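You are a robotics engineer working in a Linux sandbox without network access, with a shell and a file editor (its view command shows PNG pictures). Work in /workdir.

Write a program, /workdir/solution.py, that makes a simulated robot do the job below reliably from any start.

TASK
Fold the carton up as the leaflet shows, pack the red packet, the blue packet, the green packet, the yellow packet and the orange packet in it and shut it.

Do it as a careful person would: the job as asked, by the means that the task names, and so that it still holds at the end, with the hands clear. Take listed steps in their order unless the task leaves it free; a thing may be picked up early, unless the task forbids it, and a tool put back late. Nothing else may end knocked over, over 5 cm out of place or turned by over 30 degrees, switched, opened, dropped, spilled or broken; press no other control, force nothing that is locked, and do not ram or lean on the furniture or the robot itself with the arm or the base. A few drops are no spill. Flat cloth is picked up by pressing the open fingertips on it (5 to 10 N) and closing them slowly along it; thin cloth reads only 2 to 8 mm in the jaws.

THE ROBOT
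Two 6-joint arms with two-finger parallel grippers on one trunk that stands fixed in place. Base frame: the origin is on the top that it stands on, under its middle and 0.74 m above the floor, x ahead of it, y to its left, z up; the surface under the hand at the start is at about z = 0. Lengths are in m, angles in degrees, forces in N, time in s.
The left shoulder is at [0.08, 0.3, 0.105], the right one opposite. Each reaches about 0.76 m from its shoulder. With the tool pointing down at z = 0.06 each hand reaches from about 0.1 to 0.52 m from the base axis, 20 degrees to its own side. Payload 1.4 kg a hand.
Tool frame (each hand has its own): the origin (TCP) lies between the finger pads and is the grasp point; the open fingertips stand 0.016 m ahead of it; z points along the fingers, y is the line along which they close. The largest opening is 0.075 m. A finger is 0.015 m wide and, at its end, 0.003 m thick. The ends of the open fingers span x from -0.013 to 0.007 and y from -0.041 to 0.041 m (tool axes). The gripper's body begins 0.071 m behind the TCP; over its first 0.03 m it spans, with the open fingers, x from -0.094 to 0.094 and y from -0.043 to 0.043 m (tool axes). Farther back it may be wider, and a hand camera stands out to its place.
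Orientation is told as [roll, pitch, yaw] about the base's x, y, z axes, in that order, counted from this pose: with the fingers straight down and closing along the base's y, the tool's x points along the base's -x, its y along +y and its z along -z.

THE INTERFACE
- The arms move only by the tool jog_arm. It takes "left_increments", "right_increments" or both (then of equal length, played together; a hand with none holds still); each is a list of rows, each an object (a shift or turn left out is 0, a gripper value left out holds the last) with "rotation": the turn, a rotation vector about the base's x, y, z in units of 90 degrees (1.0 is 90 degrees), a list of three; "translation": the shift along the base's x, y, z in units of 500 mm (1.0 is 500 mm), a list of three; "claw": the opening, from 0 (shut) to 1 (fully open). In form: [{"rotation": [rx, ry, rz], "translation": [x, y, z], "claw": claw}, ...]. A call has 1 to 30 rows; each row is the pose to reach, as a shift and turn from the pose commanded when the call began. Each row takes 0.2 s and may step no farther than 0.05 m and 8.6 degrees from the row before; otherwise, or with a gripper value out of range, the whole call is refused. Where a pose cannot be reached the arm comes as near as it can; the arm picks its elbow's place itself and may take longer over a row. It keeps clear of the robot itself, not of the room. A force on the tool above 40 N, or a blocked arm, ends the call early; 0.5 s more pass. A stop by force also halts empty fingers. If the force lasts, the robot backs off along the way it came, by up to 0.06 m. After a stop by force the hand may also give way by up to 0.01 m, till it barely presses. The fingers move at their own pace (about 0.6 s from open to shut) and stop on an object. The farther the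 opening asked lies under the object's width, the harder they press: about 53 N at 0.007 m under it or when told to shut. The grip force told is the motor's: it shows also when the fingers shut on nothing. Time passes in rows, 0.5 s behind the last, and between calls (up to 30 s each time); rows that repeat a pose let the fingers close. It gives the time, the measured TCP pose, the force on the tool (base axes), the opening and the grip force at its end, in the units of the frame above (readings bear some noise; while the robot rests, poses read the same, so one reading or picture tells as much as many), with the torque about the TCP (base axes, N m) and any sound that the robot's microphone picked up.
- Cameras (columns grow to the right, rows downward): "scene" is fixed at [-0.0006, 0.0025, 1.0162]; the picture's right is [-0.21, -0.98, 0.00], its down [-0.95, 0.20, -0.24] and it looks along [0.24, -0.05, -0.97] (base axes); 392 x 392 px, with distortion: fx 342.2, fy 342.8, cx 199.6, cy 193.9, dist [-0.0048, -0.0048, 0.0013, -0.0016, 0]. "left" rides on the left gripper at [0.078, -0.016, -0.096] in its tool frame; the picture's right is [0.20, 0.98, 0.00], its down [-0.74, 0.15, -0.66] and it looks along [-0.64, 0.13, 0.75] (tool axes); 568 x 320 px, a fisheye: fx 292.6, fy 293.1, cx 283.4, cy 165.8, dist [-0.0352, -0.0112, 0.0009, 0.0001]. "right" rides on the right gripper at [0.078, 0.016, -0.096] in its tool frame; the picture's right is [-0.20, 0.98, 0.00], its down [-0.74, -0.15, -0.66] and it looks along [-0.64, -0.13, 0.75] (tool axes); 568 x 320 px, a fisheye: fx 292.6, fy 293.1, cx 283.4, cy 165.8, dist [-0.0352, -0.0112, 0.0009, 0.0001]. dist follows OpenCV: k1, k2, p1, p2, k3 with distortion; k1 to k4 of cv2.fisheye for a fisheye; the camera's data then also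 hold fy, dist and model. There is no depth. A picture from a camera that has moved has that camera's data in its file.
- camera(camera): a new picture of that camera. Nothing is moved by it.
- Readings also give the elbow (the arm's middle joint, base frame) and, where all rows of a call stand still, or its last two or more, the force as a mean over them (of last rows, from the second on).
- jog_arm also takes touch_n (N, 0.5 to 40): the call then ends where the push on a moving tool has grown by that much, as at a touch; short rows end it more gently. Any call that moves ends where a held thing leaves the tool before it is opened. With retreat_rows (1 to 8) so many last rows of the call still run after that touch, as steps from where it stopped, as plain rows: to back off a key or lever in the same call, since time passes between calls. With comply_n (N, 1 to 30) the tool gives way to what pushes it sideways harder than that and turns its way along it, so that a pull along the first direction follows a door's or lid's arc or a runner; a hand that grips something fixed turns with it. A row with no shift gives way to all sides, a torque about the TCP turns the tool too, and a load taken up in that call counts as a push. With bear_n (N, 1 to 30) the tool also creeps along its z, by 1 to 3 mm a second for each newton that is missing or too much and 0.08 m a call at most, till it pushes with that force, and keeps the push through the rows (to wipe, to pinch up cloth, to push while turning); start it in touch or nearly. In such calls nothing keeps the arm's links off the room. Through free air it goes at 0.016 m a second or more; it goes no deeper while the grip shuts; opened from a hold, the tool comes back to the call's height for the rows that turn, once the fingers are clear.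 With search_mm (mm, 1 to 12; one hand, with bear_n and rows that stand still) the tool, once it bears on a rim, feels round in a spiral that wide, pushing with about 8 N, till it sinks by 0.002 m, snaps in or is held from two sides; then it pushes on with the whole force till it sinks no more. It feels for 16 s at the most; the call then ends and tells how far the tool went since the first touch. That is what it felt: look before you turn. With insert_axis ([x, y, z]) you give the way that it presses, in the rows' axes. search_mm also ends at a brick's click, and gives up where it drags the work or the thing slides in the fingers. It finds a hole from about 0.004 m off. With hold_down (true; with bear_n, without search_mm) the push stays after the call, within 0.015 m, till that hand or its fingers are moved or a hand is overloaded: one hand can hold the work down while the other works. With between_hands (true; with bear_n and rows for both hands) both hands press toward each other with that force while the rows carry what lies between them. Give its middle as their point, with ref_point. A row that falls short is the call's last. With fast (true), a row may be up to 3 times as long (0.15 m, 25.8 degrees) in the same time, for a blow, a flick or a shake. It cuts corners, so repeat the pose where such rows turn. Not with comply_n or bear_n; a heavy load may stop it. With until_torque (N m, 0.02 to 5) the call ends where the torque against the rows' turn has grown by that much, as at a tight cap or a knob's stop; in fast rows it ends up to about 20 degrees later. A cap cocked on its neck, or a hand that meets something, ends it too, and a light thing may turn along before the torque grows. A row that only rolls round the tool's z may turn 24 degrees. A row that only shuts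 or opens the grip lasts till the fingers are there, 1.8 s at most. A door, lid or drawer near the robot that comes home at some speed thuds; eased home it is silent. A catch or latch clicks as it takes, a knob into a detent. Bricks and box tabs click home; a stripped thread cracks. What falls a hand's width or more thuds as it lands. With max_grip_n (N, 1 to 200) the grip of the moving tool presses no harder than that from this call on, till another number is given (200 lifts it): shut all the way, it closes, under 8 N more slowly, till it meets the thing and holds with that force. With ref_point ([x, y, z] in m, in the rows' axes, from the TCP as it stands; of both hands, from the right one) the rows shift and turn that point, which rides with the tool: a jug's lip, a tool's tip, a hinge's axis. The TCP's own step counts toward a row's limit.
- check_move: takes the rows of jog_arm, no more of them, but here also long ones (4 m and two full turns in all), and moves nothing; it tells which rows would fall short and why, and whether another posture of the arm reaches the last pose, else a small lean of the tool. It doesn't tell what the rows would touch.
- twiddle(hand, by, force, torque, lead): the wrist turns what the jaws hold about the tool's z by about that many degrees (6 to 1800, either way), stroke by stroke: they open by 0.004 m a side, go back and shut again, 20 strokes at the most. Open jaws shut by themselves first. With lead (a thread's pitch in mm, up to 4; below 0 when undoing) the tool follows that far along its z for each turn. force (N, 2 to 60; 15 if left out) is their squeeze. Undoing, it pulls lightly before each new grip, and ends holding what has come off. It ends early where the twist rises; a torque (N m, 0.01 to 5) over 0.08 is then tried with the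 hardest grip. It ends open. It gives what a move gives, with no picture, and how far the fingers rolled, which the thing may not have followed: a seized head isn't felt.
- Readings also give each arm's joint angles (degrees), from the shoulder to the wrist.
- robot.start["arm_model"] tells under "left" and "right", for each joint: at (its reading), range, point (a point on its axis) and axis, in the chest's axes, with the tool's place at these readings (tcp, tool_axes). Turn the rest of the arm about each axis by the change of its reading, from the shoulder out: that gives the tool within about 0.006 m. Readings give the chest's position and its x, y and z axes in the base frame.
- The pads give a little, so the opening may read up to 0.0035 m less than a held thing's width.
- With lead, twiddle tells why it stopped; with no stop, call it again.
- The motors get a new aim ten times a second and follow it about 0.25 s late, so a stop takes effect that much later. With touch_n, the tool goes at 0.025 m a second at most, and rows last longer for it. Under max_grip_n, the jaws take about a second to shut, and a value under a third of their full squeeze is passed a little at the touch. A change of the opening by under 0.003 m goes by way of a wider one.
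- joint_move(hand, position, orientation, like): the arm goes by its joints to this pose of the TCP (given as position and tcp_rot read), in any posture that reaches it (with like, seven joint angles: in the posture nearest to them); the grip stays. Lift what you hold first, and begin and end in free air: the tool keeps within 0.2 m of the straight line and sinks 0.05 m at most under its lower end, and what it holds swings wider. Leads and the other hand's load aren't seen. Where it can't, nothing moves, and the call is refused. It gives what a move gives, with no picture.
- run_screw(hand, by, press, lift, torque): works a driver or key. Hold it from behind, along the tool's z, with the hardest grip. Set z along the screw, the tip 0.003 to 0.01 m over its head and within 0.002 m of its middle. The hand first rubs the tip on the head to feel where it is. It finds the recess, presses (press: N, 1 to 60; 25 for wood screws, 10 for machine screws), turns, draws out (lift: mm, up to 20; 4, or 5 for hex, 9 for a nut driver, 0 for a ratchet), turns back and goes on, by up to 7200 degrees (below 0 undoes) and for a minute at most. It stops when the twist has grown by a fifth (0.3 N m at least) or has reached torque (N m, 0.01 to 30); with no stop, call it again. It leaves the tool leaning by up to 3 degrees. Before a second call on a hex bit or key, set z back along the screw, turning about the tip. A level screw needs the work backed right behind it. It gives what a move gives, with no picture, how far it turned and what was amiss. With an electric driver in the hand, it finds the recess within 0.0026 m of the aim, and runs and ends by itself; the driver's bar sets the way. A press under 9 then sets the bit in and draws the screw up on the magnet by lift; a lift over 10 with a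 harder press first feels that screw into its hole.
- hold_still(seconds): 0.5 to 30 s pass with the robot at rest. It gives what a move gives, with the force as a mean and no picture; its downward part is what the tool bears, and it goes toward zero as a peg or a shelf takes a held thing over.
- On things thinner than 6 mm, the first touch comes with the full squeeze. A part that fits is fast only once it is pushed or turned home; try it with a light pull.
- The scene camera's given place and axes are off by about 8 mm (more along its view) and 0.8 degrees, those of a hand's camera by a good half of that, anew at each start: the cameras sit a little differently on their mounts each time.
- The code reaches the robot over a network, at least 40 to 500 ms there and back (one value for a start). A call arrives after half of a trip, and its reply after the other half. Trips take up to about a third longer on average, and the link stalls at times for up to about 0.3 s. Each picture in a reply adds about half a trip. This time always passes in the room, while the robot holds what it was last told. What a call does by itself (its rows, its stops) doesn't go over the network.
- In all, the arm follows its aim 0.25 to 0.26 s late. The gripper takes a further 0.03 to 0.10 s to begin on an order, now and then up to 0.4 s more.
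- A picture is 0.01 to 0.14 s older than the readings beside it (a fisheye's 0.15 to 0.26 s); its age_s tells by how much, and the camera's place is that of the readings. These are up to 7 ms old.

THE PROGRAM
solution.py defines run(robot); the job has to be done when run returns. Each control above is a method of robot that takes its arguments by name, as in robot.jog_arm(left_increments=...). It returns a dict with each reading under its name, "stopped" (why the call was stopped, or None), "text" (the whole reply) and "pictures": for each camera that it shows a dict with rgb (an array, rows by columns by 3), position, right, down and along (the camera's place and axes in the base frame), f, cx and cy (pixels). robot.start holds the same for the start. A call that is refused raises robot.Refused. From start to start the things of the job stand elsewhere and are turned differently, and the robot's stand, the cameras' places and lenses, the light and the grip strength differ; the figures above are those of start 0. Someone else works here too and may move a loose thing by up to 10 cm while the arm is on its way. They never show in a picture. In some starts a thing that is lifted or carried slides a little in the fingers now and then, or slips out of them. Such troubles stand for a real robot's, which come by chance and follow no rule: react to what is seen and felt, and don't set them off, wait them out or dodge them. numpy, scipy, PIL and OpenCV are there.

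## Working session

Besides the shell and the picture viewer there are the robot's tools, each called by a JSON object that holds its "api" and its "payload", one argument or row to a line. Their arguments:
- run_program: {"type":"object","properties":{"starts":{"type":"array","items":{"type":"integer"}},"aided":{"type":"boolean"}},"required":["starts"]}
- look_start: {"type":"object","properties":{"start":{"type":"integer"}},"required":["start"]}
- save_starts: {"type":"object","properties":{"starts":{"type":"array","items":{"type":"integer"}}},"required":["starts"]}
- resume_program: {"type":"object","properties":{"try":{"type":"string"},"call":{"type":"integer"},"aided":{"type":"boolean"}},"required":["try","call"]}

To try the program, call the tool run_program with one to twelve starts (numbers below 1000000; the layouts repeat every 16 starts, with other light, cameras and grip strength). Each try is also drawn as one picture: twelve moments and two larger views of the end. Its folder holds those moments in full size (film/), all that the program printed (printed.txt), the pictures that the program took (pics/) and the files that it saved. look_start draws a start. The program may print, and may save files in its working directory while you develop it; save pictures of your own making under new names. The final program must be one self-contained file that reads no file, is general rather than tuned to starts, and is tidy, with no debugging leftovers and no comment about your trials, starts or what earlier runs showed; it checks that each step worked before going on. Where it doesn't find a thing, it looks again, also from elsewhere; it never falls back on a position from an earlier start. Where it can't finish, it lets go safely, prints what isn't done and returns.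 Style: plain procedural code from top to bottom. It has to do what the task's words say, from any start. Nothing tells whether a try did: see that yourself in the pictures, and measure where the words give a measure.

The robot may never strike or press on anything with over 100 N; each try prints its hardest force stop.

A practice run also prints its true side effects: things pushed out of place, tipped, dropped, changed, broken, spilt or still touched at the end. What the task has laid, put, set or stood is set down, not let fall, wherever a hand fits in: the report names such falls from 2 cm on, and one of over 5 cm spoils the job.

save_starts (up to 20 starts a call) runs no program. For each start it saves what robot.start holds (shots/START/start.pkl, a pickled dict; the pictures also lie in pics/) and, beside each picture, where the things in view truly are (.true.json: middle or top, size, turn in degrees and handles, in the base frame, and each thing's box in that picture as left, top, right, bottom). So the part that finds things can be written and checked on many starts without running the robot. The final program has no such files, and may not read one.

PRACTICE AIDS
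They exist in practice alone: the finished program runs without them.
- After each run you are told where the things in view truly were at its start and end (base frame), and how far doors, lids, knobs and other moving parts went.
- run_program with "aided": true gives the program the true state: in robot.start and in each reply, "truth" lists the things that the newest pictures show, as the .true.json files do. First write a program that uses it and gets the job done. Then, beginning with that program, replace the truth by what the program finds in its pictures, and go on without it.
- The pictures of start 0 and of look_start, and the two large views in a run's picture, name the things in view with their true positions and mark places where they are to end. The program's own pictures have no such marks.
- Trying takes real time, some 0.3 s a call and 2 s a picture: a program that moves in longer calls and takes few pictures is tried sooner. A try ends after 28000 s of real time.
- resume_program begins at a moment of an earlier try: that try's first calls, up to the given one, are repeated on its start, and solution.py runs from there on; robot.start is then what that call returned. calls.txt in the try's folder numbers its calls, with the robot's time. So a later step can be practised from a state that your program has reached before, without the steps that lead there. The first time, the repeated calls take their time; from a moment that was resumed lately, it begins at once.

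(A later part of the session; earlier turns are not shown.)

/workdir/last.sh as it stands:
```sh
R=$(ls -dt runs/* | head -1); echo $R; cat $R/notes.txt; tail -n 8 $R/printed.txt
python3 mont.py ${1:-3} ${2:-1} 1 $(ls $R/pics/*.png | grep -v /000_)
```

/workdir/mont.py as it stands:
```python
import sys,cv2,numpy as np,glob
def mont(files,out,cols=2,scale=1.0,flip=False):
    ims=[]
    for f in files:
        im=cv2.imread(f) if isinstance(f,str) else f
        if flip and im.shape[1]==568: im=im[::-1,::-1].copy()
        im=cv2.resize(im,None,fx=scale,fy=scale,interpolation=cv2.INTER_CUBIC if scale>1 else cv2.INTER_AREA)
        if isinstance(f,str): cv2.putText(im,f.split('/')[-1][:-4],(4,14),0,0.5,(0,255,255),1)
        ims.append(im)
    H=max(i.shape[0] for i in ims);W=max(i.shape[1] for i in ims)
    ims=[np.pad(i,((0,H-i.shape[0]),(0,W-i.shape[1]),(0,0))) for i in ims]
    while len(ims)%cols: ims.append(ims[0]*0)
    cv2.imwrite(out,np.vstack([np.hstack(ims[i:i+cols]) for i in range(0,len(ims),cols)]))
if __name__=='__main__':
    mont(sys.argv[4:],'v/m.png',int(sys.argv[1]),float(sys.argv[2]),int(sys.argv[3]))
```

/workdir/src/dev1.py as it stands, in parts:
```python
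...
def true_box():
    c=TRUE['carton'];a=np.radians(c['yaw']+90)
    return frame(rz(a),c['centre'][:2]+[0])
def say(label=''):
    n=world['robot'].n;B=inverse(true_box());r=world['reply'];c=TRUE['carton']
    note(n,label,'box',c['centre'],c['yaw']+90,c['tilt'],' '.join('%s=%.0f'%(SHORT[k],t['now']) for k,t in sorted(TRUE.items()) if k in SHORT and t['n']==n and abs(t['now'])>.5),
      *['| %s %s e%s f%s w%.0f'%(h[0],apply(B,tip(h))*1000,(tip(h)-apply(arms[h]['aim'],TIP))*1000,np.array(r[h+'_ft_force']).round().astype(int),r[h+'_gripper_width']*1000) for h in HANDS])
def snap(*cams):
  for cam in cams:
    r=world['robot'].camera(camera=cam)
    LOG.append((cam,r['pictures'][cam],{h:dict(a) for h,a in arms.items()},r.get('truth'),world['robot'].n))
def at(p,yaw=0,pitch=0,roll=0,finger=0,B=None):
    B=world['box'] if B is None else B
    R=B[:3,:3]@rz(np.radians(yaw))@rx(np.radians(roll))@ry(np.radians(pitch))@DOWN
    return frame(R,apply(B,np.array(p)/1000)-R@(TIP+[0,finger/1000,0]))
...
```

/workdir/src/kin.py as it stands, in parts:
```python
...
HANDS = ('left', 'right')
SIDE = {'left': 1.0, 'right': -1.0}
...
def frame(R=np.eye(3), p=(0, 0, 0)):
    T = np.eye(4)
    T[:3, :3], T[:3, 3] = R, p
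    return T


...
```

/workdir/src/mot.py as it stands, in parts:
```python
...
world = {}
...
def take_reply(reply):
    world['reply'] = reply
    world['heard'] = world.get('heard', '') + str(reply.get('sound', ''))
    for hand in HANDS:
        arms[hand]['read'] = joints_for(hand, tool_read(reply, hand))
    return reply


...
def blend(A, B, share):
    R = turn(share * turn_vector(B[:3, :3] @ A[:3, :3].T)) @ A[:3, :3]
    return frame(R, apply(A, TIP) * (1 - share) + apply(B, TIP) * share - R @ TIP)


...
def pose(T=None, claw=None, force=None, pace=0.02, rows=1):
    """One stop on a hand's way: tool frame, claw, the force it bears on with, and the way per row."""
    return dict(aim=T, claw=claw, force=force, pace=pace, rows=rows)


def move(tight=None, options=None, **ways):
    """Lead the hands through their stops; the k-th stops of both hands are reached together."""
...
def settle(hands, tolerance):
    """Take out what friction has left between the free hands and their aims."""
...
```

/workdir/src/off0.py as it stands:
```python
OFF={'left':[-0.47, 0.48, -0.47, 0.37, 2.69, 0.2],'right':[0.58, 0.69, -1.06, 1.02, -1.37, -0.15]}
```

```bash
cd /workdir; sh last.sh
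```

```text
runs/006_start0
1 above box [0.17, -0.045, 0.002] -29.0 0  | l [ 29.3 114.2  14.2] e[-1.1 -0.4 -0.8] f[0 0 3] w0 | r [  28.4 -116.6   13.4] e[-2.2 -0.6 -1.6] f[-1 -1  1] w0
2 pressed box [0.17, -0.045, 0.002] -29.0 0  | l [ 23.4 115.6   5.3] e[-5.5  3.7  0.3] f[-1  0 14] w0 | r [  28.4 -119.6    7.5] e[-3.7 -3.3  2.5] f[-4  0 15] w0
3 dragged box [0.203, -0.035, 0.002] -11.0 0  | l [ 24.9 116.7  44.2] e[ 4.7 -0.2  4.2] f[ 1  0 -2] w0 | r [  61.9 -103.5   43.7] e[-1.   6.6  3.7] f[-1  0 -2] w0
   ! 5 jog_arm right hand out of reach, approached as far as the arm can: row 9 (row 9: the arm would meet the robot's body; short by 0.01 m and 2.0 degrees)
7 above box [0.203, -0.035, 0.002] -11.0 0  | l [ -0.4 121.5  60.1] e[-0.1 -0.   0. ] f[0 0 0] w75 | r [  7.1 -67.2  16. ] e[0. 0. 0.] f[1 0 0] w0
7 settled box [0.203, -0.035, 0.002] -11.0 0  | l [ -0.4 121.5  60.1] e[-0.1 -0.   0. ] f[0 0 0] w75 | r [  7.1 -67.2  16. ] e[0. 0. 0.] f[1 0 0] w0
   ! 8 jog_arm right hand out of reach, approached as far as the arm can: row 1 (row 1: the arm would meet the robot's body; short by 0.026 m and 4.0 degrees)
10 down box [0.203, -0.035, 0.002] -11.0 0  | l [ -3.6 122.2  38.3] e[0. 0. 0.] f[-1  0  0] w75 | r [  7.  -67.5  15.7] e[0. 0. 0.] f[ 0 -1  0] w0
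13 in box [0.204, -0.036, 0.002] -11.0 0  | l [  2.8 107.4  26.4] e[ 3.1 -4.9  3.4] f[0 4 5] w75 | r [  5.8 -66.7  15.7] e[-0.1 -0.   0. ] f[ 0  0 -1] w0
15 arc 10 box [0.204, -0.037, 0.002] -11.0 0  | l [  4.8 105.4  34.4] e[ 4.8 -7.5  3.5] f[ 1  0 -2] w75 | r [  5.6 -65.7  15.7] e[-0.1 -0.   0. ] f[0 0 0] w0
16 arc 20 box [0.204, -0.037, 0.002] -11.0 0  | l [  4.1 105.   39.4] e[ 4.4 -5.8  1. ] f[ 0  1 -3] w75 | r [  5.6 -65.7  15.7] e[-0.1 -0.   0. ] f[0 0 0] w0
17 arc 35 box [0.204, -0.037, 0.002] -11.0 0  | l [ 1.9 99.9 50.7] e[ 2.4 -5.1  1.9] f[ 0  1 -2] w75 | r [  5.6 -65.7  15.7] e[-0.1 -0.   0. ] f[0 0 0] w0
18 arc 50 box [0.204, -0.037, 0.002] -11.0 0  | l [ 2.1 94.7 57.3] e[ 3.1 -2.4 -0.1] f[ 1  0 -2] w75 | r [  5.6 -65.7  15.7] e[-0.1 -0.   0. ] f[ 0 -1 -1] w0
21 off box [0.204, -0.037, 0.002] -11.0 0  | l [ -2.2 133.6  50.8] e[-0.3  2.7 -0.7] f[ 4 -2  0] w75 | r [  5.6 -65.7  15.6] e[-0.1  0.  -0.1] f[1 0 0] w0
22 still box [0.204, -0.037, 0.002] -11.0 0  | l [ -3.  134.   50.6] e[-1.   3.2 -0.9] f[ 4 -2  0] w75 | r [  5.6 -65.7  15.6] e[-0.1  0.  -0.1] f[0 0 0] w0
```

View /workdir/v/m.png

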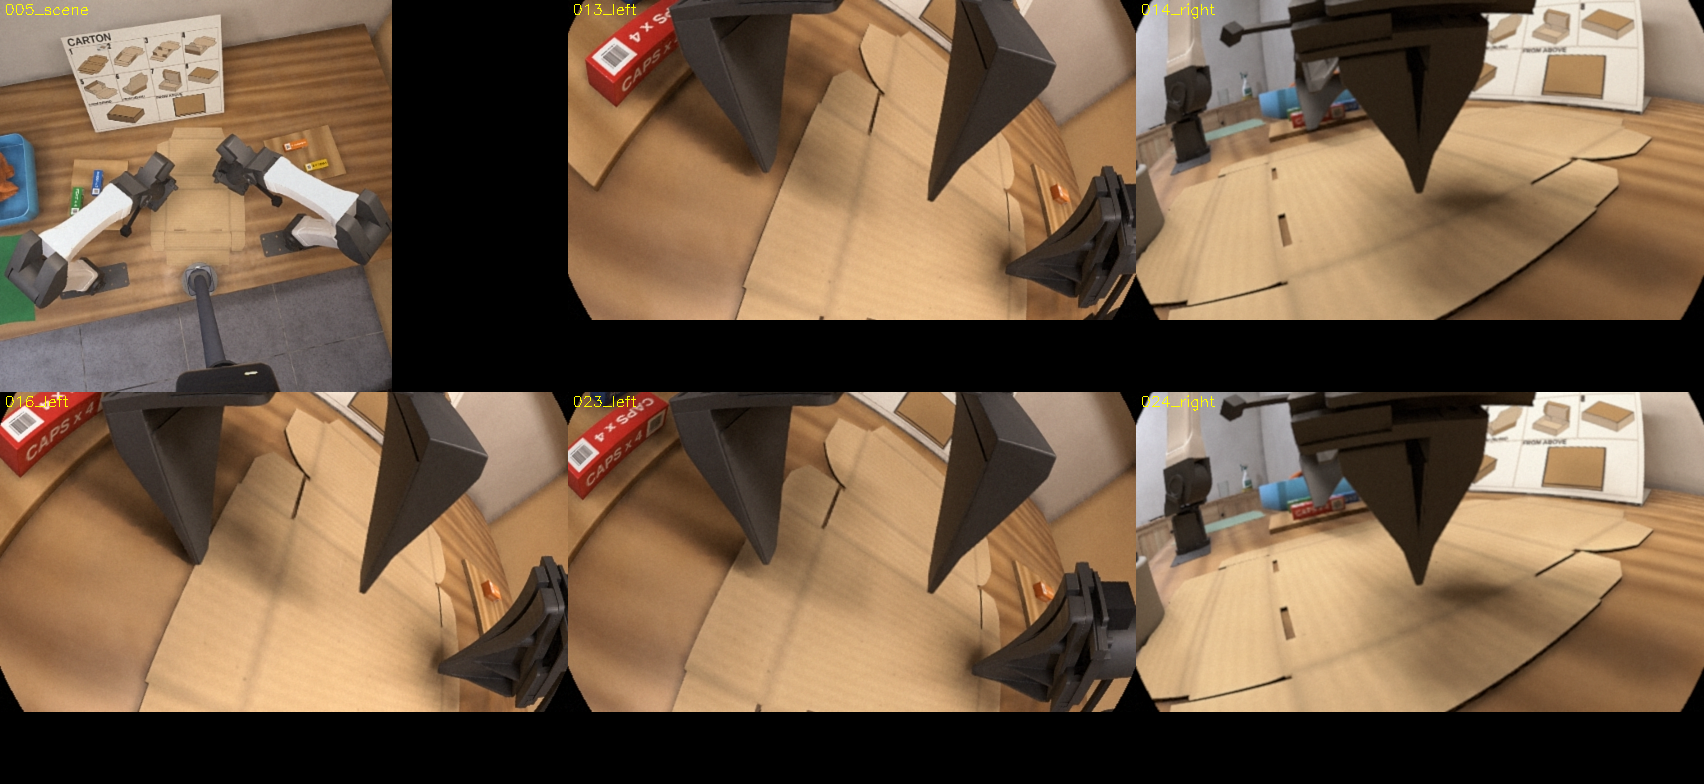

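```bash
cd /workdir; cat > src/e4.py <<'E'
def main():
    def hold(h,z,B=None): return at((30,SIDE[h]*115,z),-SIDE[h]*80,0,B=B)
    move(right=[pose(hold('right',90),.8,pace=.04),pose(hold('right',15))],left=[pose(at((0,115,90),-55,-25),0,pace=.04),pose(at((0,115,15),-55,-25))]); say('above')
    G=frame(np.eye(3),(0.22,-0.04,0))
    H={'left':lambda z,B=None: at((0,115,z+2),-55,-25,B=B),'right':lambda z,B=None:hold('right',z,B)}
    move(**{h:pose(H[h](3),force=(0,0,-2),rows=2) for h in HANDS}); say('pressed')
    B0=world['box']
    for s in (.33,.66,1):
        W={}
        for h in HANDS:
            d=(H[h](3,G)-H[h](3))[:3,3];f=d/np.linalg.norm(d)*1.5+(0,0,-2)
            W[h]=[pose(force=f),pose(H[h](3,blend(B0,G,s)),force=f,pace=.01)]
        move(**W); say('dragged')
    move(**{h:pose(H[h](40,G)) for h in HANDS}); say('up'); snap('scene')
    world['box']=true_box()
    sp=lambda y,z: at((0,y,z),0,0,-30,37.5)
    move(left=[pose(sp(152,40),1),pose(sp(152,10))],right=pose(at((30,-60,12),60,-25),0)); say('above')
    settle(HANDS,.001); say('settled')
    move(left=pose(sp(152,1.5),force=(0,0,-1),rows=2),right=pose(at((30,-60,5),60,-25),force=(0,0,-12),rows=2)); say('down'); snap('left','right')
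    move(left=pose(sp(141.5,1.5),force=(0,-4,-1),rows=4)); say('in'); snap('left')
    for a in (10,20,35,50):
        c,s=np.cos(np.radians(a)),np.sin(np.radians(a))
        move(left=pose(sp(96.5+45*c,1.5+45*s),force=(0,-3*c,-3*s+.5),rows=3)); say('arc %d'%a)
    snap('left','right')
    move(left=pose(sp(160,30),rows=3)); say('off')
    take_reply(world['robot'].hold_still(seconds=5)); say('still')
E
cat src/kin.py src/mot.py src/dev1.py src/off0.py src/e4.py > solution.py
```

```text
(no output)
```

{"api": "run_program", "payload": {
  "starts": [0],
  "aided": true
}}

```text
start 0: the program ran to its end; ended at 40 s after 24 calls; force stops 0; side effects: spares box is still touched; picture: runs/007_start0/film.png
truly, at the start (base frame, m): carton middle [0.17, -0.045, 0.002], turned -119.0 degrees; red packet middle [0.272, 0.208, 0.019], turned 167.0 degrees; carton inside top [0.172, -0.046, 0.003], turned -119.0 degrees; blue packet middle [0.343, 0.248, 0.018], turned 167.0 degrees; green packet middle [0.297, 0.315, 0.019], turned 167.0 degrees; yellow packet middle [0.265, -0.42, 0.018], turned 93.0 degrees; orange packet middle [0.343, -0.375, 0.018], turned 93.0 degrees; left order board middle [0.314, 0.255, 0.005], turned 77.0 degrees; carton lid flap middle [0.391, -0.169, 0.002], turned to 0.0 degrees (shut 90.0, open 0.0); right order board middle [0.304, -0.398, 0.005], turned 3.0 degrees; carton right lid wing middle [0.271, -0.226, 0.002], turned to 0.0 degrees (shut 90.0, open 0.0); carton lid middle [0.322, -0.13, 0.002], turned to -0.0 degrees (shut 90.0, open 0.0); carton right back ear middle [0.19, -0.192, 0.002], turned to 0.0 degrees (shut 90.0, open 0.0); carton back wall middle [0.248, -0.089, 0.002], turned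 to -0.0 degrees (shut 90.0, open 0.0); carton left lid wing middle [0.377, -0.036, 0.002], turned to 0.0 degrees (shut 90.0, open 0.0); orange t-shirt middle [0.411, 0.579, 0.035], its own corners (two of the hem, then the upper outer ends) [[0.383, 0.545, 0.006], [0.394, 0.603, 0.005], [0.379, 0.665, 0.005], [0.448, 0.531, 0.005]], the middle of its top edge [0.427, 0.635, 0.026], 20% lying open
truly, at the end (base frame, m): carton middle [0.214, -0.042, 0.002], turned -99.0 degrees; red packet middle [0.272, 0.208, 0.019], turned 167.0 degrees; carton inside top [0.216, -0.042, 0.003], turned -99.0 degrees; blue packet middle [0.343, 0.248, 0.018], turned 167.0 degrees; green packet middle [0.297, 0.315, 0.019], turned 167.0 degrees; yellow packet middle [0.265, -0.42, 0.018], turned 93.0 degrees; orange packet middle [0.343, -0.375, 0.018], turned 93.0 degrees; carton right side middle [0.196, -0.16, 0.002], turned to 0.3 degrees (shut 90.0, open 0.0); carton left side middle [0.232, 0.076, 0.002], turned to 0.0 degrees (shut 90.0, open 0.0); carton right back ear middle [0.284, -0.173, 0.002], turned to 0.4 degrees (shut 90.0, open 0.0); carton back wall middle [0.302, -0.055, 0.002], turned to 0.1 degrees (shut 90.0, open 0.0); carton left front ear middle [0.141, 0.089, 0.002], turned to 0.1 degrees (shut 90.0, open 0.0); carton left back ear middle [0.319, 0.063, 0.002], turned to 0.2 degrees (shut 90.0, open 0.0); carton right front ear middle [0.105, -0.146, 0.002], turned to 0.1 degrees (shut 90.0, open 0.0); carton front wall middle [0.126, -0.029, 0.002], turned to 0.2 degrees (shut 90.0, open 0.0); carton right lid wing middle [0.372, -0.176, 0.002], turned to 0.0 degrees (shut 90.0, open 0.0)
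truly, parts that move: carton lid flap turns from 90 (shut) to 0 (open) degrees: 0 at the start, 0 to 0 on the way, 0 at the end; carton right lid wing turns from 90 (shut) to 0 (open) degrees: 0 at the start, 0 to 0 on the way, 0 at the end; carton lid turns from 90 (shut) to 0 (open) degrees: -0 at the start, -0 to -0 on the way, -0 at the end; carton right back ear turns from 90 (shut) to 0 (open) degrees: 0 at the start, 0 to 0.4 on the way, 0.4 at the end; carton back wall turns from 90 (shut) to 0 (open) degrees: -0 at the start, -0 to 0.1 on the way, 0.1 at the end; carton left lid wing turns from 90 (shut) to 0 (open) degrees: 0 at the start, 0 to 0 on the way, 0 at the end; carton left side turns from 90 (shut) to 0 (open) degrees: 0 at the start, 0 to 0.1 on the way, 0 at the end; carton right side turns from 90 (shut) to 0 (open) degrees: 0 at the start, 0 to 0.3 on the way, 0.3 at the end
```

```bash
cd /workdir; sh last.sh
```

```text
runs/007_start0
1 above box [0.17, -0.045, 0.002] -29.0 0  | l [ -2.2 115.1  14.3] e[-1.9  1.1 -0.7] f[0 1 3] w0 | r [  26.6 -117.1   13.5] e[-4.  -0.2 -1.5] f[ 0 -1  1] w60
2 pressed box [0.17, -0.045, 0.002] -29.0 0  | l [ -5.  115.    7.1] e[-4.4  2.4  2.1] f[-2  1  9] w0 | r [  27.2 -116.4    5.4] e[-3.1  0.1  2.4] f[-1  1 10] w60
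3 dragged box [0.183, -0.046, 0.002] -23.0 0  | l [ -5.5 117.5   7.7] e[-0.9 -0.8  2.7] f[ 3 -2  5] w0 | r [  34.4 -113.7    6. ] e[-6.3 -2.3  3. ] f[-6 -3  4] w60
4 dragged box [0.198, -0.044, 0.002] -16.0 0  | l [ -6.4 116.9   7.8] e[ 1.4 -1.5  2.8] f[ 3 -2  4] w0 | r [  38.  -113.8    5.5] e[-9.7 -3.7  2.5] f[-6 -3  5] w60
5 dragged box [0.214, -0.042, 0.002] -9.0 0  | l [ -8.6 116.6   8.2] e[ 3.7 -0.5  3.2] f[ 2 -2  4] w0 | r [  45.3 -113.3    5.3] e[-9.  -6.   2.3] f[-5 -2  5] w60
6 up box [0.214, -0.042, 0.002] -9.0 0  | l [ -8.  115.5  45.1] e[ 4.2 -1.6  3.1] f[ 1  1 -2] w0 | r [  53.1 -102.4   42.4] e[0.4 3.5 2.4] f[ 0  0 -2] w60
8 above box [0.214, -0.042, 0.002] -9.0 0  | l [ -0.9 120.   26.7] e[-0.8  0.6 -2.1] f[ 0 -1  2] w75 | r [ 28.6 -60.5  12.5] e[-1.5 -0.3  0.5] f[3 1 0] w0
11 settled box [0.214, -0.042, 0.002] -9.0 0  | l [ -2.3 119.2  30. ] e[-2.4 -0.   1.2] f[ 1  0 -2] w75 | r [ 30.4 -60.   13.6] e[ 0.4 -0.   1.6] f[ 0  2 -3] w0
12 down box [0.214, -0.042, 0.002] -9.0 0  | l [ -3.  119.7  20.3] e[-2.9  0.6  0.1] f[0 3 8] w75 | r [ 25.7 -65.7   5.7] e[-5.2 -4.9  0.7] f[-2 -1 22] w0
15 in box [0.214, -0.042, 0.002] -9.0 0  | l [  4.4 106.9  21.2] e[ 4.  -2.8  1. ] f[-2  6  1] w75 | r [ 25.7 -65.7   5.6] e[-5.2 -4.9  0.6] f[-2 -2 22] w0
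17 arc 10 box [0.214, -0.042, 0.002] -9.0 0  | l [  7.5 104.3  29.9] e[ 6.7 -5.2  1.8] f[ 0  0 -2] w75 | r [ 25.7 -65.8   5.6] e[-5.2 -5.   0.6] f[-1 -2 23] w0
18 arc 20 box [0.214, -0.042, 0.002] -9.0 0  | l [  6.9 102.2  37.4] e[ 6.2 -5.1  1.7] f[ 1  1 -2] w75 | r [ 25.7 -65.8   5.4] e[-5.2 -5.   0.4] f[-2  0 22] w0
19 arc 35 box [0.214, -0.042, 0.002] -9.0 0  | l [ 5.4 96.2 46.4] e[ 4.6 -5.5  0.3] f[ 0  2 -3] w75 | r [ 25.7 -65.7   5.4] e[-5.2 -4.9  0.4] f[-2 -3 23] w0
20 arc 50 box [0.214, -0.042, 0.002] -9.0 0  | l [ 2.2 89.8 54. ] e[ 1.7 -3.4 -0.8] f[ 2 -1 -3] w75 | r [ 25.7 -65.7   5.5] e[-5.2 -4.9  0.5] f[-1 -2 22] w0
23 off box [0.214, -0.042, 0.002] -9.0 0  | l [ -1.7 127.8  48.3] e[-1.6  0.5 -0.5] f[ 3 -2 -1] w75 | r [ 25.7 -65.7   5.4] e[-5.2 -4.9  0.4] f[-1  0 22] w0
24 still box [0.214, -0.042, 0.002] -9.0 0  | l [ -2.3 128.2  48.1] e[-2.1  1.  -0.6] f[ 2 -2 -1] w75 | r [ 25.6 -65.6   5.2] e[-5.2 -4.9  0.2] f[-3 -2 24] w0
```

View /workdir/v/m.png

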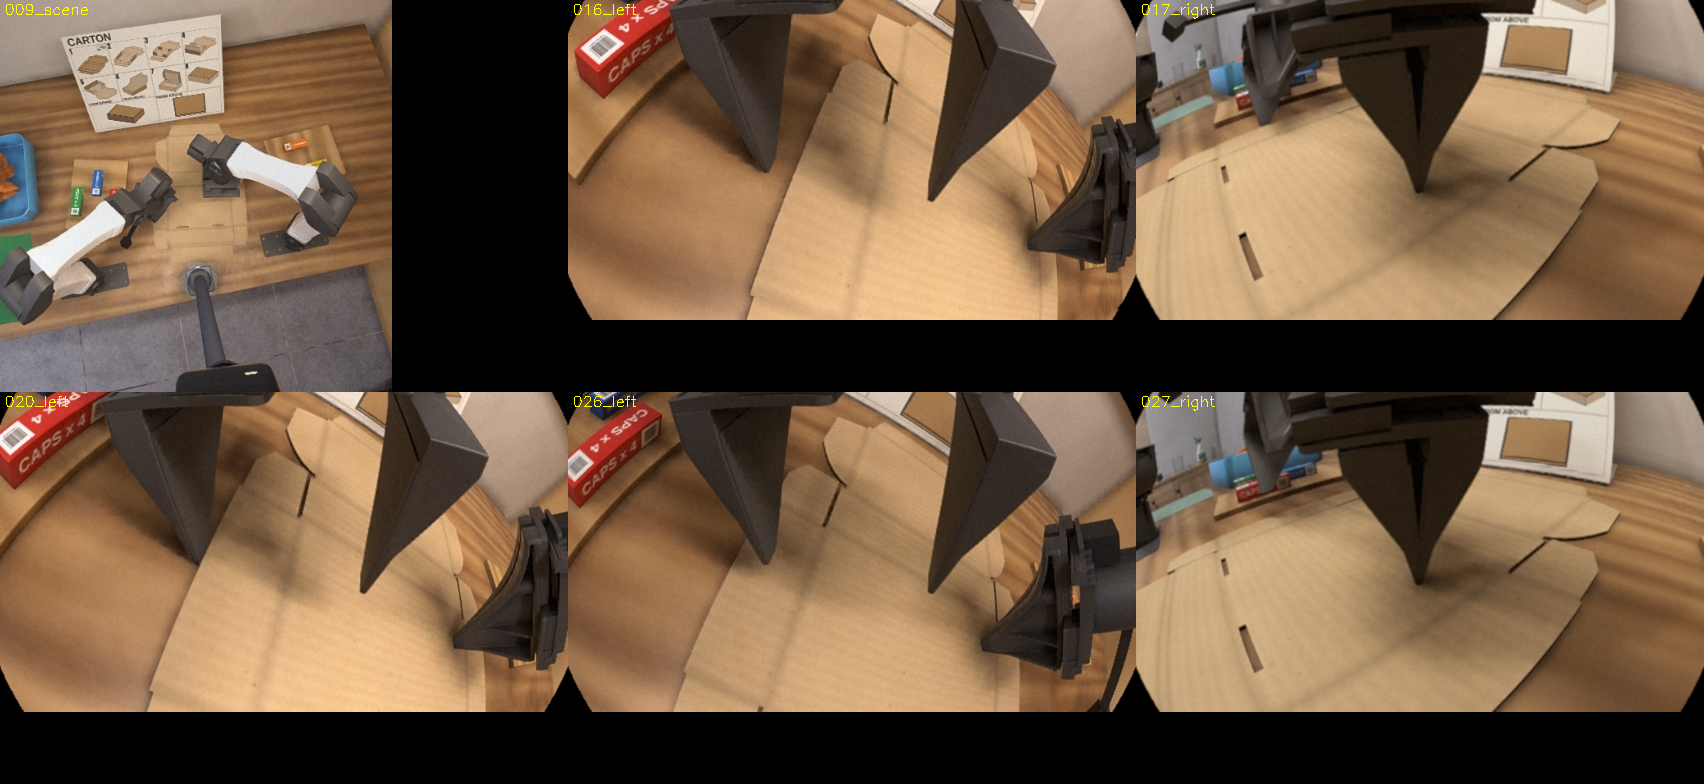

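```bash
cd /workdir && ls -la . src runs && cat src/kin.py src/mot.py
```

```text
.:
total 120
drwxr-xr-x  8 agent agent  4096 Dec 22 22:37 .
drwxr-xr-x 22 root  root   4096 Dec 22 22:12 ..
-rw-r--r--  1 agent agent   451 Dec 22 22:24 dev.py
-rw-r--r--  1 agent agent  1077 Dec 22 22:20 kin0.py
-rw-r--r--  1 agent agent   152 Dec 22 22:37 last.sh
-rw-r--r--  1 agent agent   844 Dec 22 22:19 mont.py
drwxr-xr-x  2 agent agent  4096 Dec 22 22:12 pics
drwxr-xr-x 10 agent agent  4096 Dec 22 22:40 runs
drwxr-xr-x 18 agent agent  4096 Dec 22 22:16 shots
-rw-r--r--  1 agent agent 14227 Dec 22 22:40 solution.py
drwxr-xr-x  2 agent agent  4096 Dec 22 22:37 src
drwxr-xr-x  3 agent agent  4096 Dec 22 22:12 start0
-rw-r--r--  1 agent agent   753 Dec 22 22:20 t1.py
-rw-r--r--  1 agent agent  1096 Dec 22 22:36 t10.py
-rw-r--r--  1 agent agent   944 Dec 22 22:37 t11.py
-rw-r--r--  1 agent agent   586 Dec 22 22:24 t2.py
-rw-r--r--  1 agent agent  4102 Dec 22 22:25 t3.py
-rw-r--r--  1 agent agent  3886 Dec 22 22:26 t4.py
-rw-r--r--  1 agent agent  1263 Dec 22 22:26 t5.py
-rw-r--r--  1 agent agent   809 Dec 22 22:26 t6.py
-rw-r--r--  1 agent agent   446 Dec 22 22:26 t7.py
-rw-r--r--  1 agent agent   795 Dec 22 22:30 t8.py
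-rw-r--r--  1 agent agent  2471 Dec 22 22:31 t9.py
-rw-r--r--  1 agent agent   552 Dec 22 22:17 tr.py
-rw-r--r--  1 agent agent  1171 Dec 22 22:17 tr2.py
drwxr-xr-x  2 agent agent  4096 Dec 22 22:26 v

runs:
total 40
drwxr-xr-x 10 agent agent 4096 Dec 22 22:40 .
drwxr-xr-x  8 agent agent 4096 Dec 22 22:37 ..
drwxr-xr-x  4 agent agent 4096 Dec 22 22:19 002_start0
drwxr-xr-x  4 agent agent 4096 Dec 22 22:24 003_start0
drwxr-xr-x  4 agent agent 4096 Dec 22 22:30 004_start7
drwxr-xr-x  4 agent agent 4096 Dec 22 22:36 005_start0
drwxr-xr-x  4 agent agent 4096 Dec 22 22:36 005_start12
drwxr-xr-x  4 agent agent 4096 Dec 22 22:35 005_start3
drwxr-xr-x  4 agent agent 4096 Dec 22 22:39 006_start0
drwxr-xr-x  4 agent agent 4096 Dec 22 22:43 007_start0

src:
total 52
drwxr-xr-x 2 agent agent 4096 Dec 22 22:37 .
drwxr-xr-x 8 agent agent 4096 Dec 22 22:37 ..
-rw-r--r-- 1 agent agent 2030 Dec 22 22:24 cam.py
-rw-r--r-- 1 agent agent 2421 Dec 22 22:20 dev0.py
-rw-r--r-- 1 agent agent 2505 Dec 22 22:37 dev1.py
-rw-r--r-- 1 agent agent 1472 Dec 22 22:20 e1.py
-rw-r--r-- 1 agent agent 1078 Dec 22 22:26 e2.py
-rw-r--r-- 1 agent agent 1082 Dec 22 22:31 e3.py
-rw-r--r-- 1 agent agent 1586 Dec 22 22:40 e4.py
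-rw-r--r-- 1 agent agent 3379 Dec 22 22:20 kin.py
-rw-r--r-- 1 agent agent 6658 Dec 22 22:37 mot.py
-rw-r--r-- 1 agent agent   99 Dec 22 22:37 off0.py
import numpy as np
import cv2
from scipy.spatial.transform import Rotation

HANDS = ('left', 'right')
SIDE = {'left': 1.0, 'right': -1.0}

# ---------------------------------------------------------------- kinematics
DOWN = np.diag([-1.0, 1.0, -1.0])
FLANGE = np.array([[0.0, 0, 1], [0, 1, 0], [-1, 0, 0]])
WRIST_TO_TCP = np.array([0.044, 0.0, 0.1663])
UPPER, FORE, FORE_RISE, WRIST = 0.264, 0.245, 0.06, 0.074
Q_LOW = np.radians([-148, -88, -88, -88, -88, -118])
Q_HIGH = np.radians([148, 118, 85, 88, 88, 118])


def rx(a):
    c, s = np.cos(a), np.sin(a)
    return np.array([[1, 0, 0], [0, c, -s], [0, s, c]])


def ry(a):
    c, s = np.cos(a), np.sin(a)
    return np.array([[c, 0, s], [0, 1, 0], [-s, 0, c]])


def rz(a):
    c, s = np.cos(a), np.sin(a)
    return np.array([[c, -s, 0], [s, c, 0], [0, 0, 1]])


def turn(vector):
    return cv2.Rodrigues(np.asarray(vector, float))[0]


def turn_vector(R):
    return Rotation.from_matrix(R).as_rotvec()


def frame(R=np.eye(3), p=(0, 0, 0)):
    T = np.eye(4)
    T[:3, :3], T[:3, 3] = R, p
    return T


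def inverse(T):
    return frame(T[:3, :3].T, -T[:3, :3].T @ T[:3, 3])


def apply(T, points):
    return np.asarray(points, float) @ T[:3, :3].T + T[:3, 3]


def chain(hand, q):
    """The tool's frame, and a point and the axis of each joint."""
    R = rz(q[0])
    p = np.array([0.06, 0.3 * SIDE[hand], 0.105])
    points, axes = [p], [R[:, 2]]
    for link, rotation, angle, axis in (((0.02, 0, 0), ry, q[1], 1), ((0, 0, UPPER), ry, q[2], 1),
                                        ((FORE, 0, FORE_RISE), ry, q[3], 1), ((WRIST, 0, 0), rz, q[4], 2),
                                        ((0, 0, 0), rx, q[5], 0)):
        p = p + R @ link
        points.append(p)
        axes.append(R[:, axis])
        R = R @ rotation(angle)
    R = R @ FLANGE
    return frame(R, p + R @ WRIST_TO_TCP), np.array(points), np.array(axes)


def forward(hand, q):
    return chain(hand, q)[0]


def joints_for(hand, T):
    """The joint angles of a tool frame; the elbow's lies outside its range where it is too far."""
    R = T[:3, :3]
    w = T[:3, 3] - R @ WRIST_TO_TCP - (0.06, 0.3 * SIDE[hand], 0.105)
    swing = np.arctan2(w[1], w[0])
    M = rz(-swing) @ R @ FLANGE.T
    pitch = np.arctan2(-M[2, 0], M[0, 0])
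    lean = np.arcsin(np.clip(M[1, 0], -1, 1))
    roll = np.arctan2(-M[1, 2], M[1, 1])
    x = np.hypot(w[0], w[1]) - 0.02 - WRIST * np.cos(pitch)
    z = w[2] + WRIST * np.sin(pitch)
    fore = np.hypot(FORE, FORE_RISE)
    bend = np.arccos(np.clip((x * x + z * z - UPPER ** 2 - fore ** 2) / (2 * UPPER * fore), -1, 1))
    shoulder = np.arctan2(x, z) - np.arctan2(fore * np.sin(bend), UPPER + fore * np.cos(bend))
    elbow = bend - np.arctan2(FORE, FORE_RISE) if bend > 0 else -np.pi
    return np.array([swing, shoulder, elbow, pitch - shoulder - elbow, lean, roll])


def joint_room(hand, T):
    """Degrees left to the nearest end of a joint at this tool frame."""
    q = joints_for(hand, T)
    return np.degrees(min((q - Q_LOW).min(), (Q_HIGH - q).min()))


def joints_read(reply, hand):
    a, s = reply[hand + '_joint angles'], SIDE[hand]
    return np.radians([-s * a[0], a[1], a[3] - 90, a[4], s * (a[5] - 90), -s * a[6]])


def tool_read(reply, hand):
    R = Rotation.from_euler('xyz', reply[hand + '_tcp_rot'], degrees=True).as_matrix() @ DOWN
    return frame(R, reply[hand + '_position'])


# ---------------------------------------------------------------- moving the soft arms
STIFFNESS = np.array([80.0, 80, 80, 10, 10, 10])
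TIP = np.array([0.0015, 0.0, 0.016])
OPENING = 0.075
arms = {hand: {} for hand in HANDS}
world = {}


class Trouble(Exception):
    pass


def note(*words):
    pass


def take_reply(reply):
    world['reply'] = reply
    world['heard'] = world.get('heard', '') + str(reply.get('sound', ''))
    for hand in HANDS:
        arms[hand]['read'] = joints_for(hand, tool_read(reply, hand))
    return reply


def tool(hand):
    """Where the tool truly is, by the readings and the calibration."""
    return forward(hand, arms[hand]['read'] + arms[hand]['offset'])


def tip(hand):
    return apply(tool(hand), TIP)


def jacobian(hand, q):
    T, points, axes = chain(hand, q)
    return np.cross(axes, apply(T, TIP) - points).T


def friction(q):
    """How far each joint trails its aim while it moves."""
    return np.radians([0.45, 0.55 + 0.11 * abs(5.4 + 8.1 * np.sin(q[1])), 1.07, 1.12, 1.0, 0.85])


def blend(A, B, share):
    R = turn(share * turn_vector(B[:3, :3] @ A[:3, :3].T)) @ A[:3, :3]
    return frame(R, apply(A, TIP) * (1 - share) + apply(B, TIP) * share - R @ TIP)


def apart(A, B):
    return np.linalg.norm(A[:3, 3] - B[:3, 3]), np.degrees(np.linalg.norm(turn_vector(A[:3, :3] @ B[:3, :3].T)))


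def take_over(hand):
    """Make the arm's aim known again by sending it to where it stands."""
    arm = arms[hand]
    T = forward(hand, np.clip(arm['read'], Q_LOW + 0.02, Q_HIGH - 0.02))
    angles = Rotation.from_matrix(T[:3, :3] @ DOWN).as_euler('xyz', degrees=True)
    try:
        take_reply(world['robot'].joint_move(hand=hand, position=T[:3, 3].tolist(), orientation=angles.tolist()))
    except world['robot'].Refused as e:
        note('refused', e)
    arm.update(sent=joints_for(hand, T), way=np.zeros(6), aim=tool(hand), force=np.zeros(3))


def send(tracks, **options):
    """Play rows of (joint aims, claw) for one or both hands."""
    rows = {hand: [] for hand in tracks}
    last = {hand: arms[hand]['sent'] for hand in tracks}
    for step in zip(*tracks.values()):
        step = {hand: (np.clip(q, Q_LOW + 0.01, Q_HIGH - 0.01), claw) for hand, (q, claw) in zip(tracks, step)}
        gaps = np.array([apart(forward(hand, last[hand]), forward(hand, step[hand][0])) for hand in tracks])
        parts = int((gaps / (0.045, 8.0)).max()) + 1
        for hand, (q, claw) in step.items():
            rows[hand] += [(last[hand] + (q - last[hand]) * (i + 1) / parts, claw) for i in range(parts)]
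            last[hand] = q
    for first in range(0, len(next(iter(rows.values()))), 30):
        arguments = {}
        for hand in tracks:
            start = forward(hand, arms[hand]['sent'])
            arguments[hand + '_increments'] = []
            for q, claw in rows[hand][first:first + 30]:
                T = forward(hand, q)
                arguments[hand + '_increments'].append({
                    'translation': ((T - start)[:3, 3] / 0.5).tolist(),
                    'rotation': (turn_vector(T[:3, :3] @ start[:3, :3].T) / (np.pi / 2)).tolist(),
                    'claw': float(claw)})
                arms[hand]['sent'] = q
        reply = take_reply(world['robot'].jog_arm(**arguments, **options))
        if reply['stopped'] or 'out of reach' in reply['text']:
            for hand in tracks:
                take_over(hand)
            return False
    return True


def pose(T=None, claw=None, force=None, pace=0.02, rows=1):
    """One stop on a hand's way: tool frame, claw, the force it bears on with, and the way per row."""
    return dict(aim=T, claw=claw, force=force, pace=pace, rows=rows)


def move(tight=None, options=None, **ways):
    """Lead the hands through their stops; the k-th stops of both hands are reached together."""
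    tracks = {hand: [] for hand in ways}
    ways = {hand: way if isinstance(way, list) else [way] for hand, way in ways.items()}
    for k in range(max(map(len, ways.values()))):
        stops, count = {}, 1
        for hand, way in ways.items():
            stop = dict(way[k] if k < len(way) else pose())
            if stop['force'] is None and stop['aim'] is not None:
                stop['force'] = np.zeros(3)
            stops[hand] = stop = {key: arms[hand][key] if value is None else value for key, value in stop.items()}
            far, turned = apart(arms[hand]['aim'], stop['aim'])
            count = max(count, stop['rows'], int(max(far / stop['pace'], turned / 7.0)) + 1)
        for hand, stop in stops.items():
            arm = arms[hand]
            before = joints_for(hand, arm['aim'])
            for share in np.arange(1, count + 1) / count:
                q = joints_for(hand, blend(arm['aim'], stop['aim'], share))
                if (q < Q_LOW - 0.03).any() or (q > Q_HIGH + 0.03).any():
                    raise Trouble('the %s arm does not reach there' % hand + str(np.degrees(q)))
                force = arm['force'] * (1 - share) + np.asarray(stop['force']) * share
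                arm['way'] = np.clip(arm['way'] + (q - before) / np.radians(0.15), -1, 1)
                lead = arm['way'] * friction(q) + np.radians([0, -0.14, -0.15, 0, 0, 0])
                aim = q - arm['offset'] + lead + jacobian(hand, q).T @ force / STIFFNESS
                tracks[hand].append((aim, arm['claw'] + (stop['claw'] - arm['claw']) * share))
                before = q
            arm.update(aim=stop['aim'], claw=stop['claw'], force=np.asarray(stop['force'], float))
    for track in tracks.values():
        track.append(track[-1])
    done = send(tracks, **(options or {}))
    if done and tight:
        settle(list(ways), tight)
    return done


def settle(hands, tolerance):
    """Take out what friction has left between the free hands and their aims."""
    for _ in range(3):
        tracks = {}
        for hand in hands:
            arm = arms[hand]
            if not arm['force'].any() and np.linalg.norm(tip(hand) - apply(arm['aim'], TIP)) > tolerance:
                q = joints_for(hand, arm['aim']) - arm['offset']
                miss = np.clip(q - arm['read'], -0.03, 0.03)
                counts = np.abs(miss) * np.linalg.norm(jacobian(hand, q), axis=0) > 0.4 * tolerance
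                onward = np.sign(miss) * (arm['sent'] - arm['read']) > 0.4 * friction(q)
                aim = np.where(onward, arm['sent'] + miss, q + np.sign(miss) * friction(q) * 0.9)
                arm['way'] = np.where(counts, np.sign(miss), arm['way'])
                tracks[hand] = [(np.where(counts, aim, arm['sent']), arm['claw'])]
        if not tracks or not send(tracks):
            return
```

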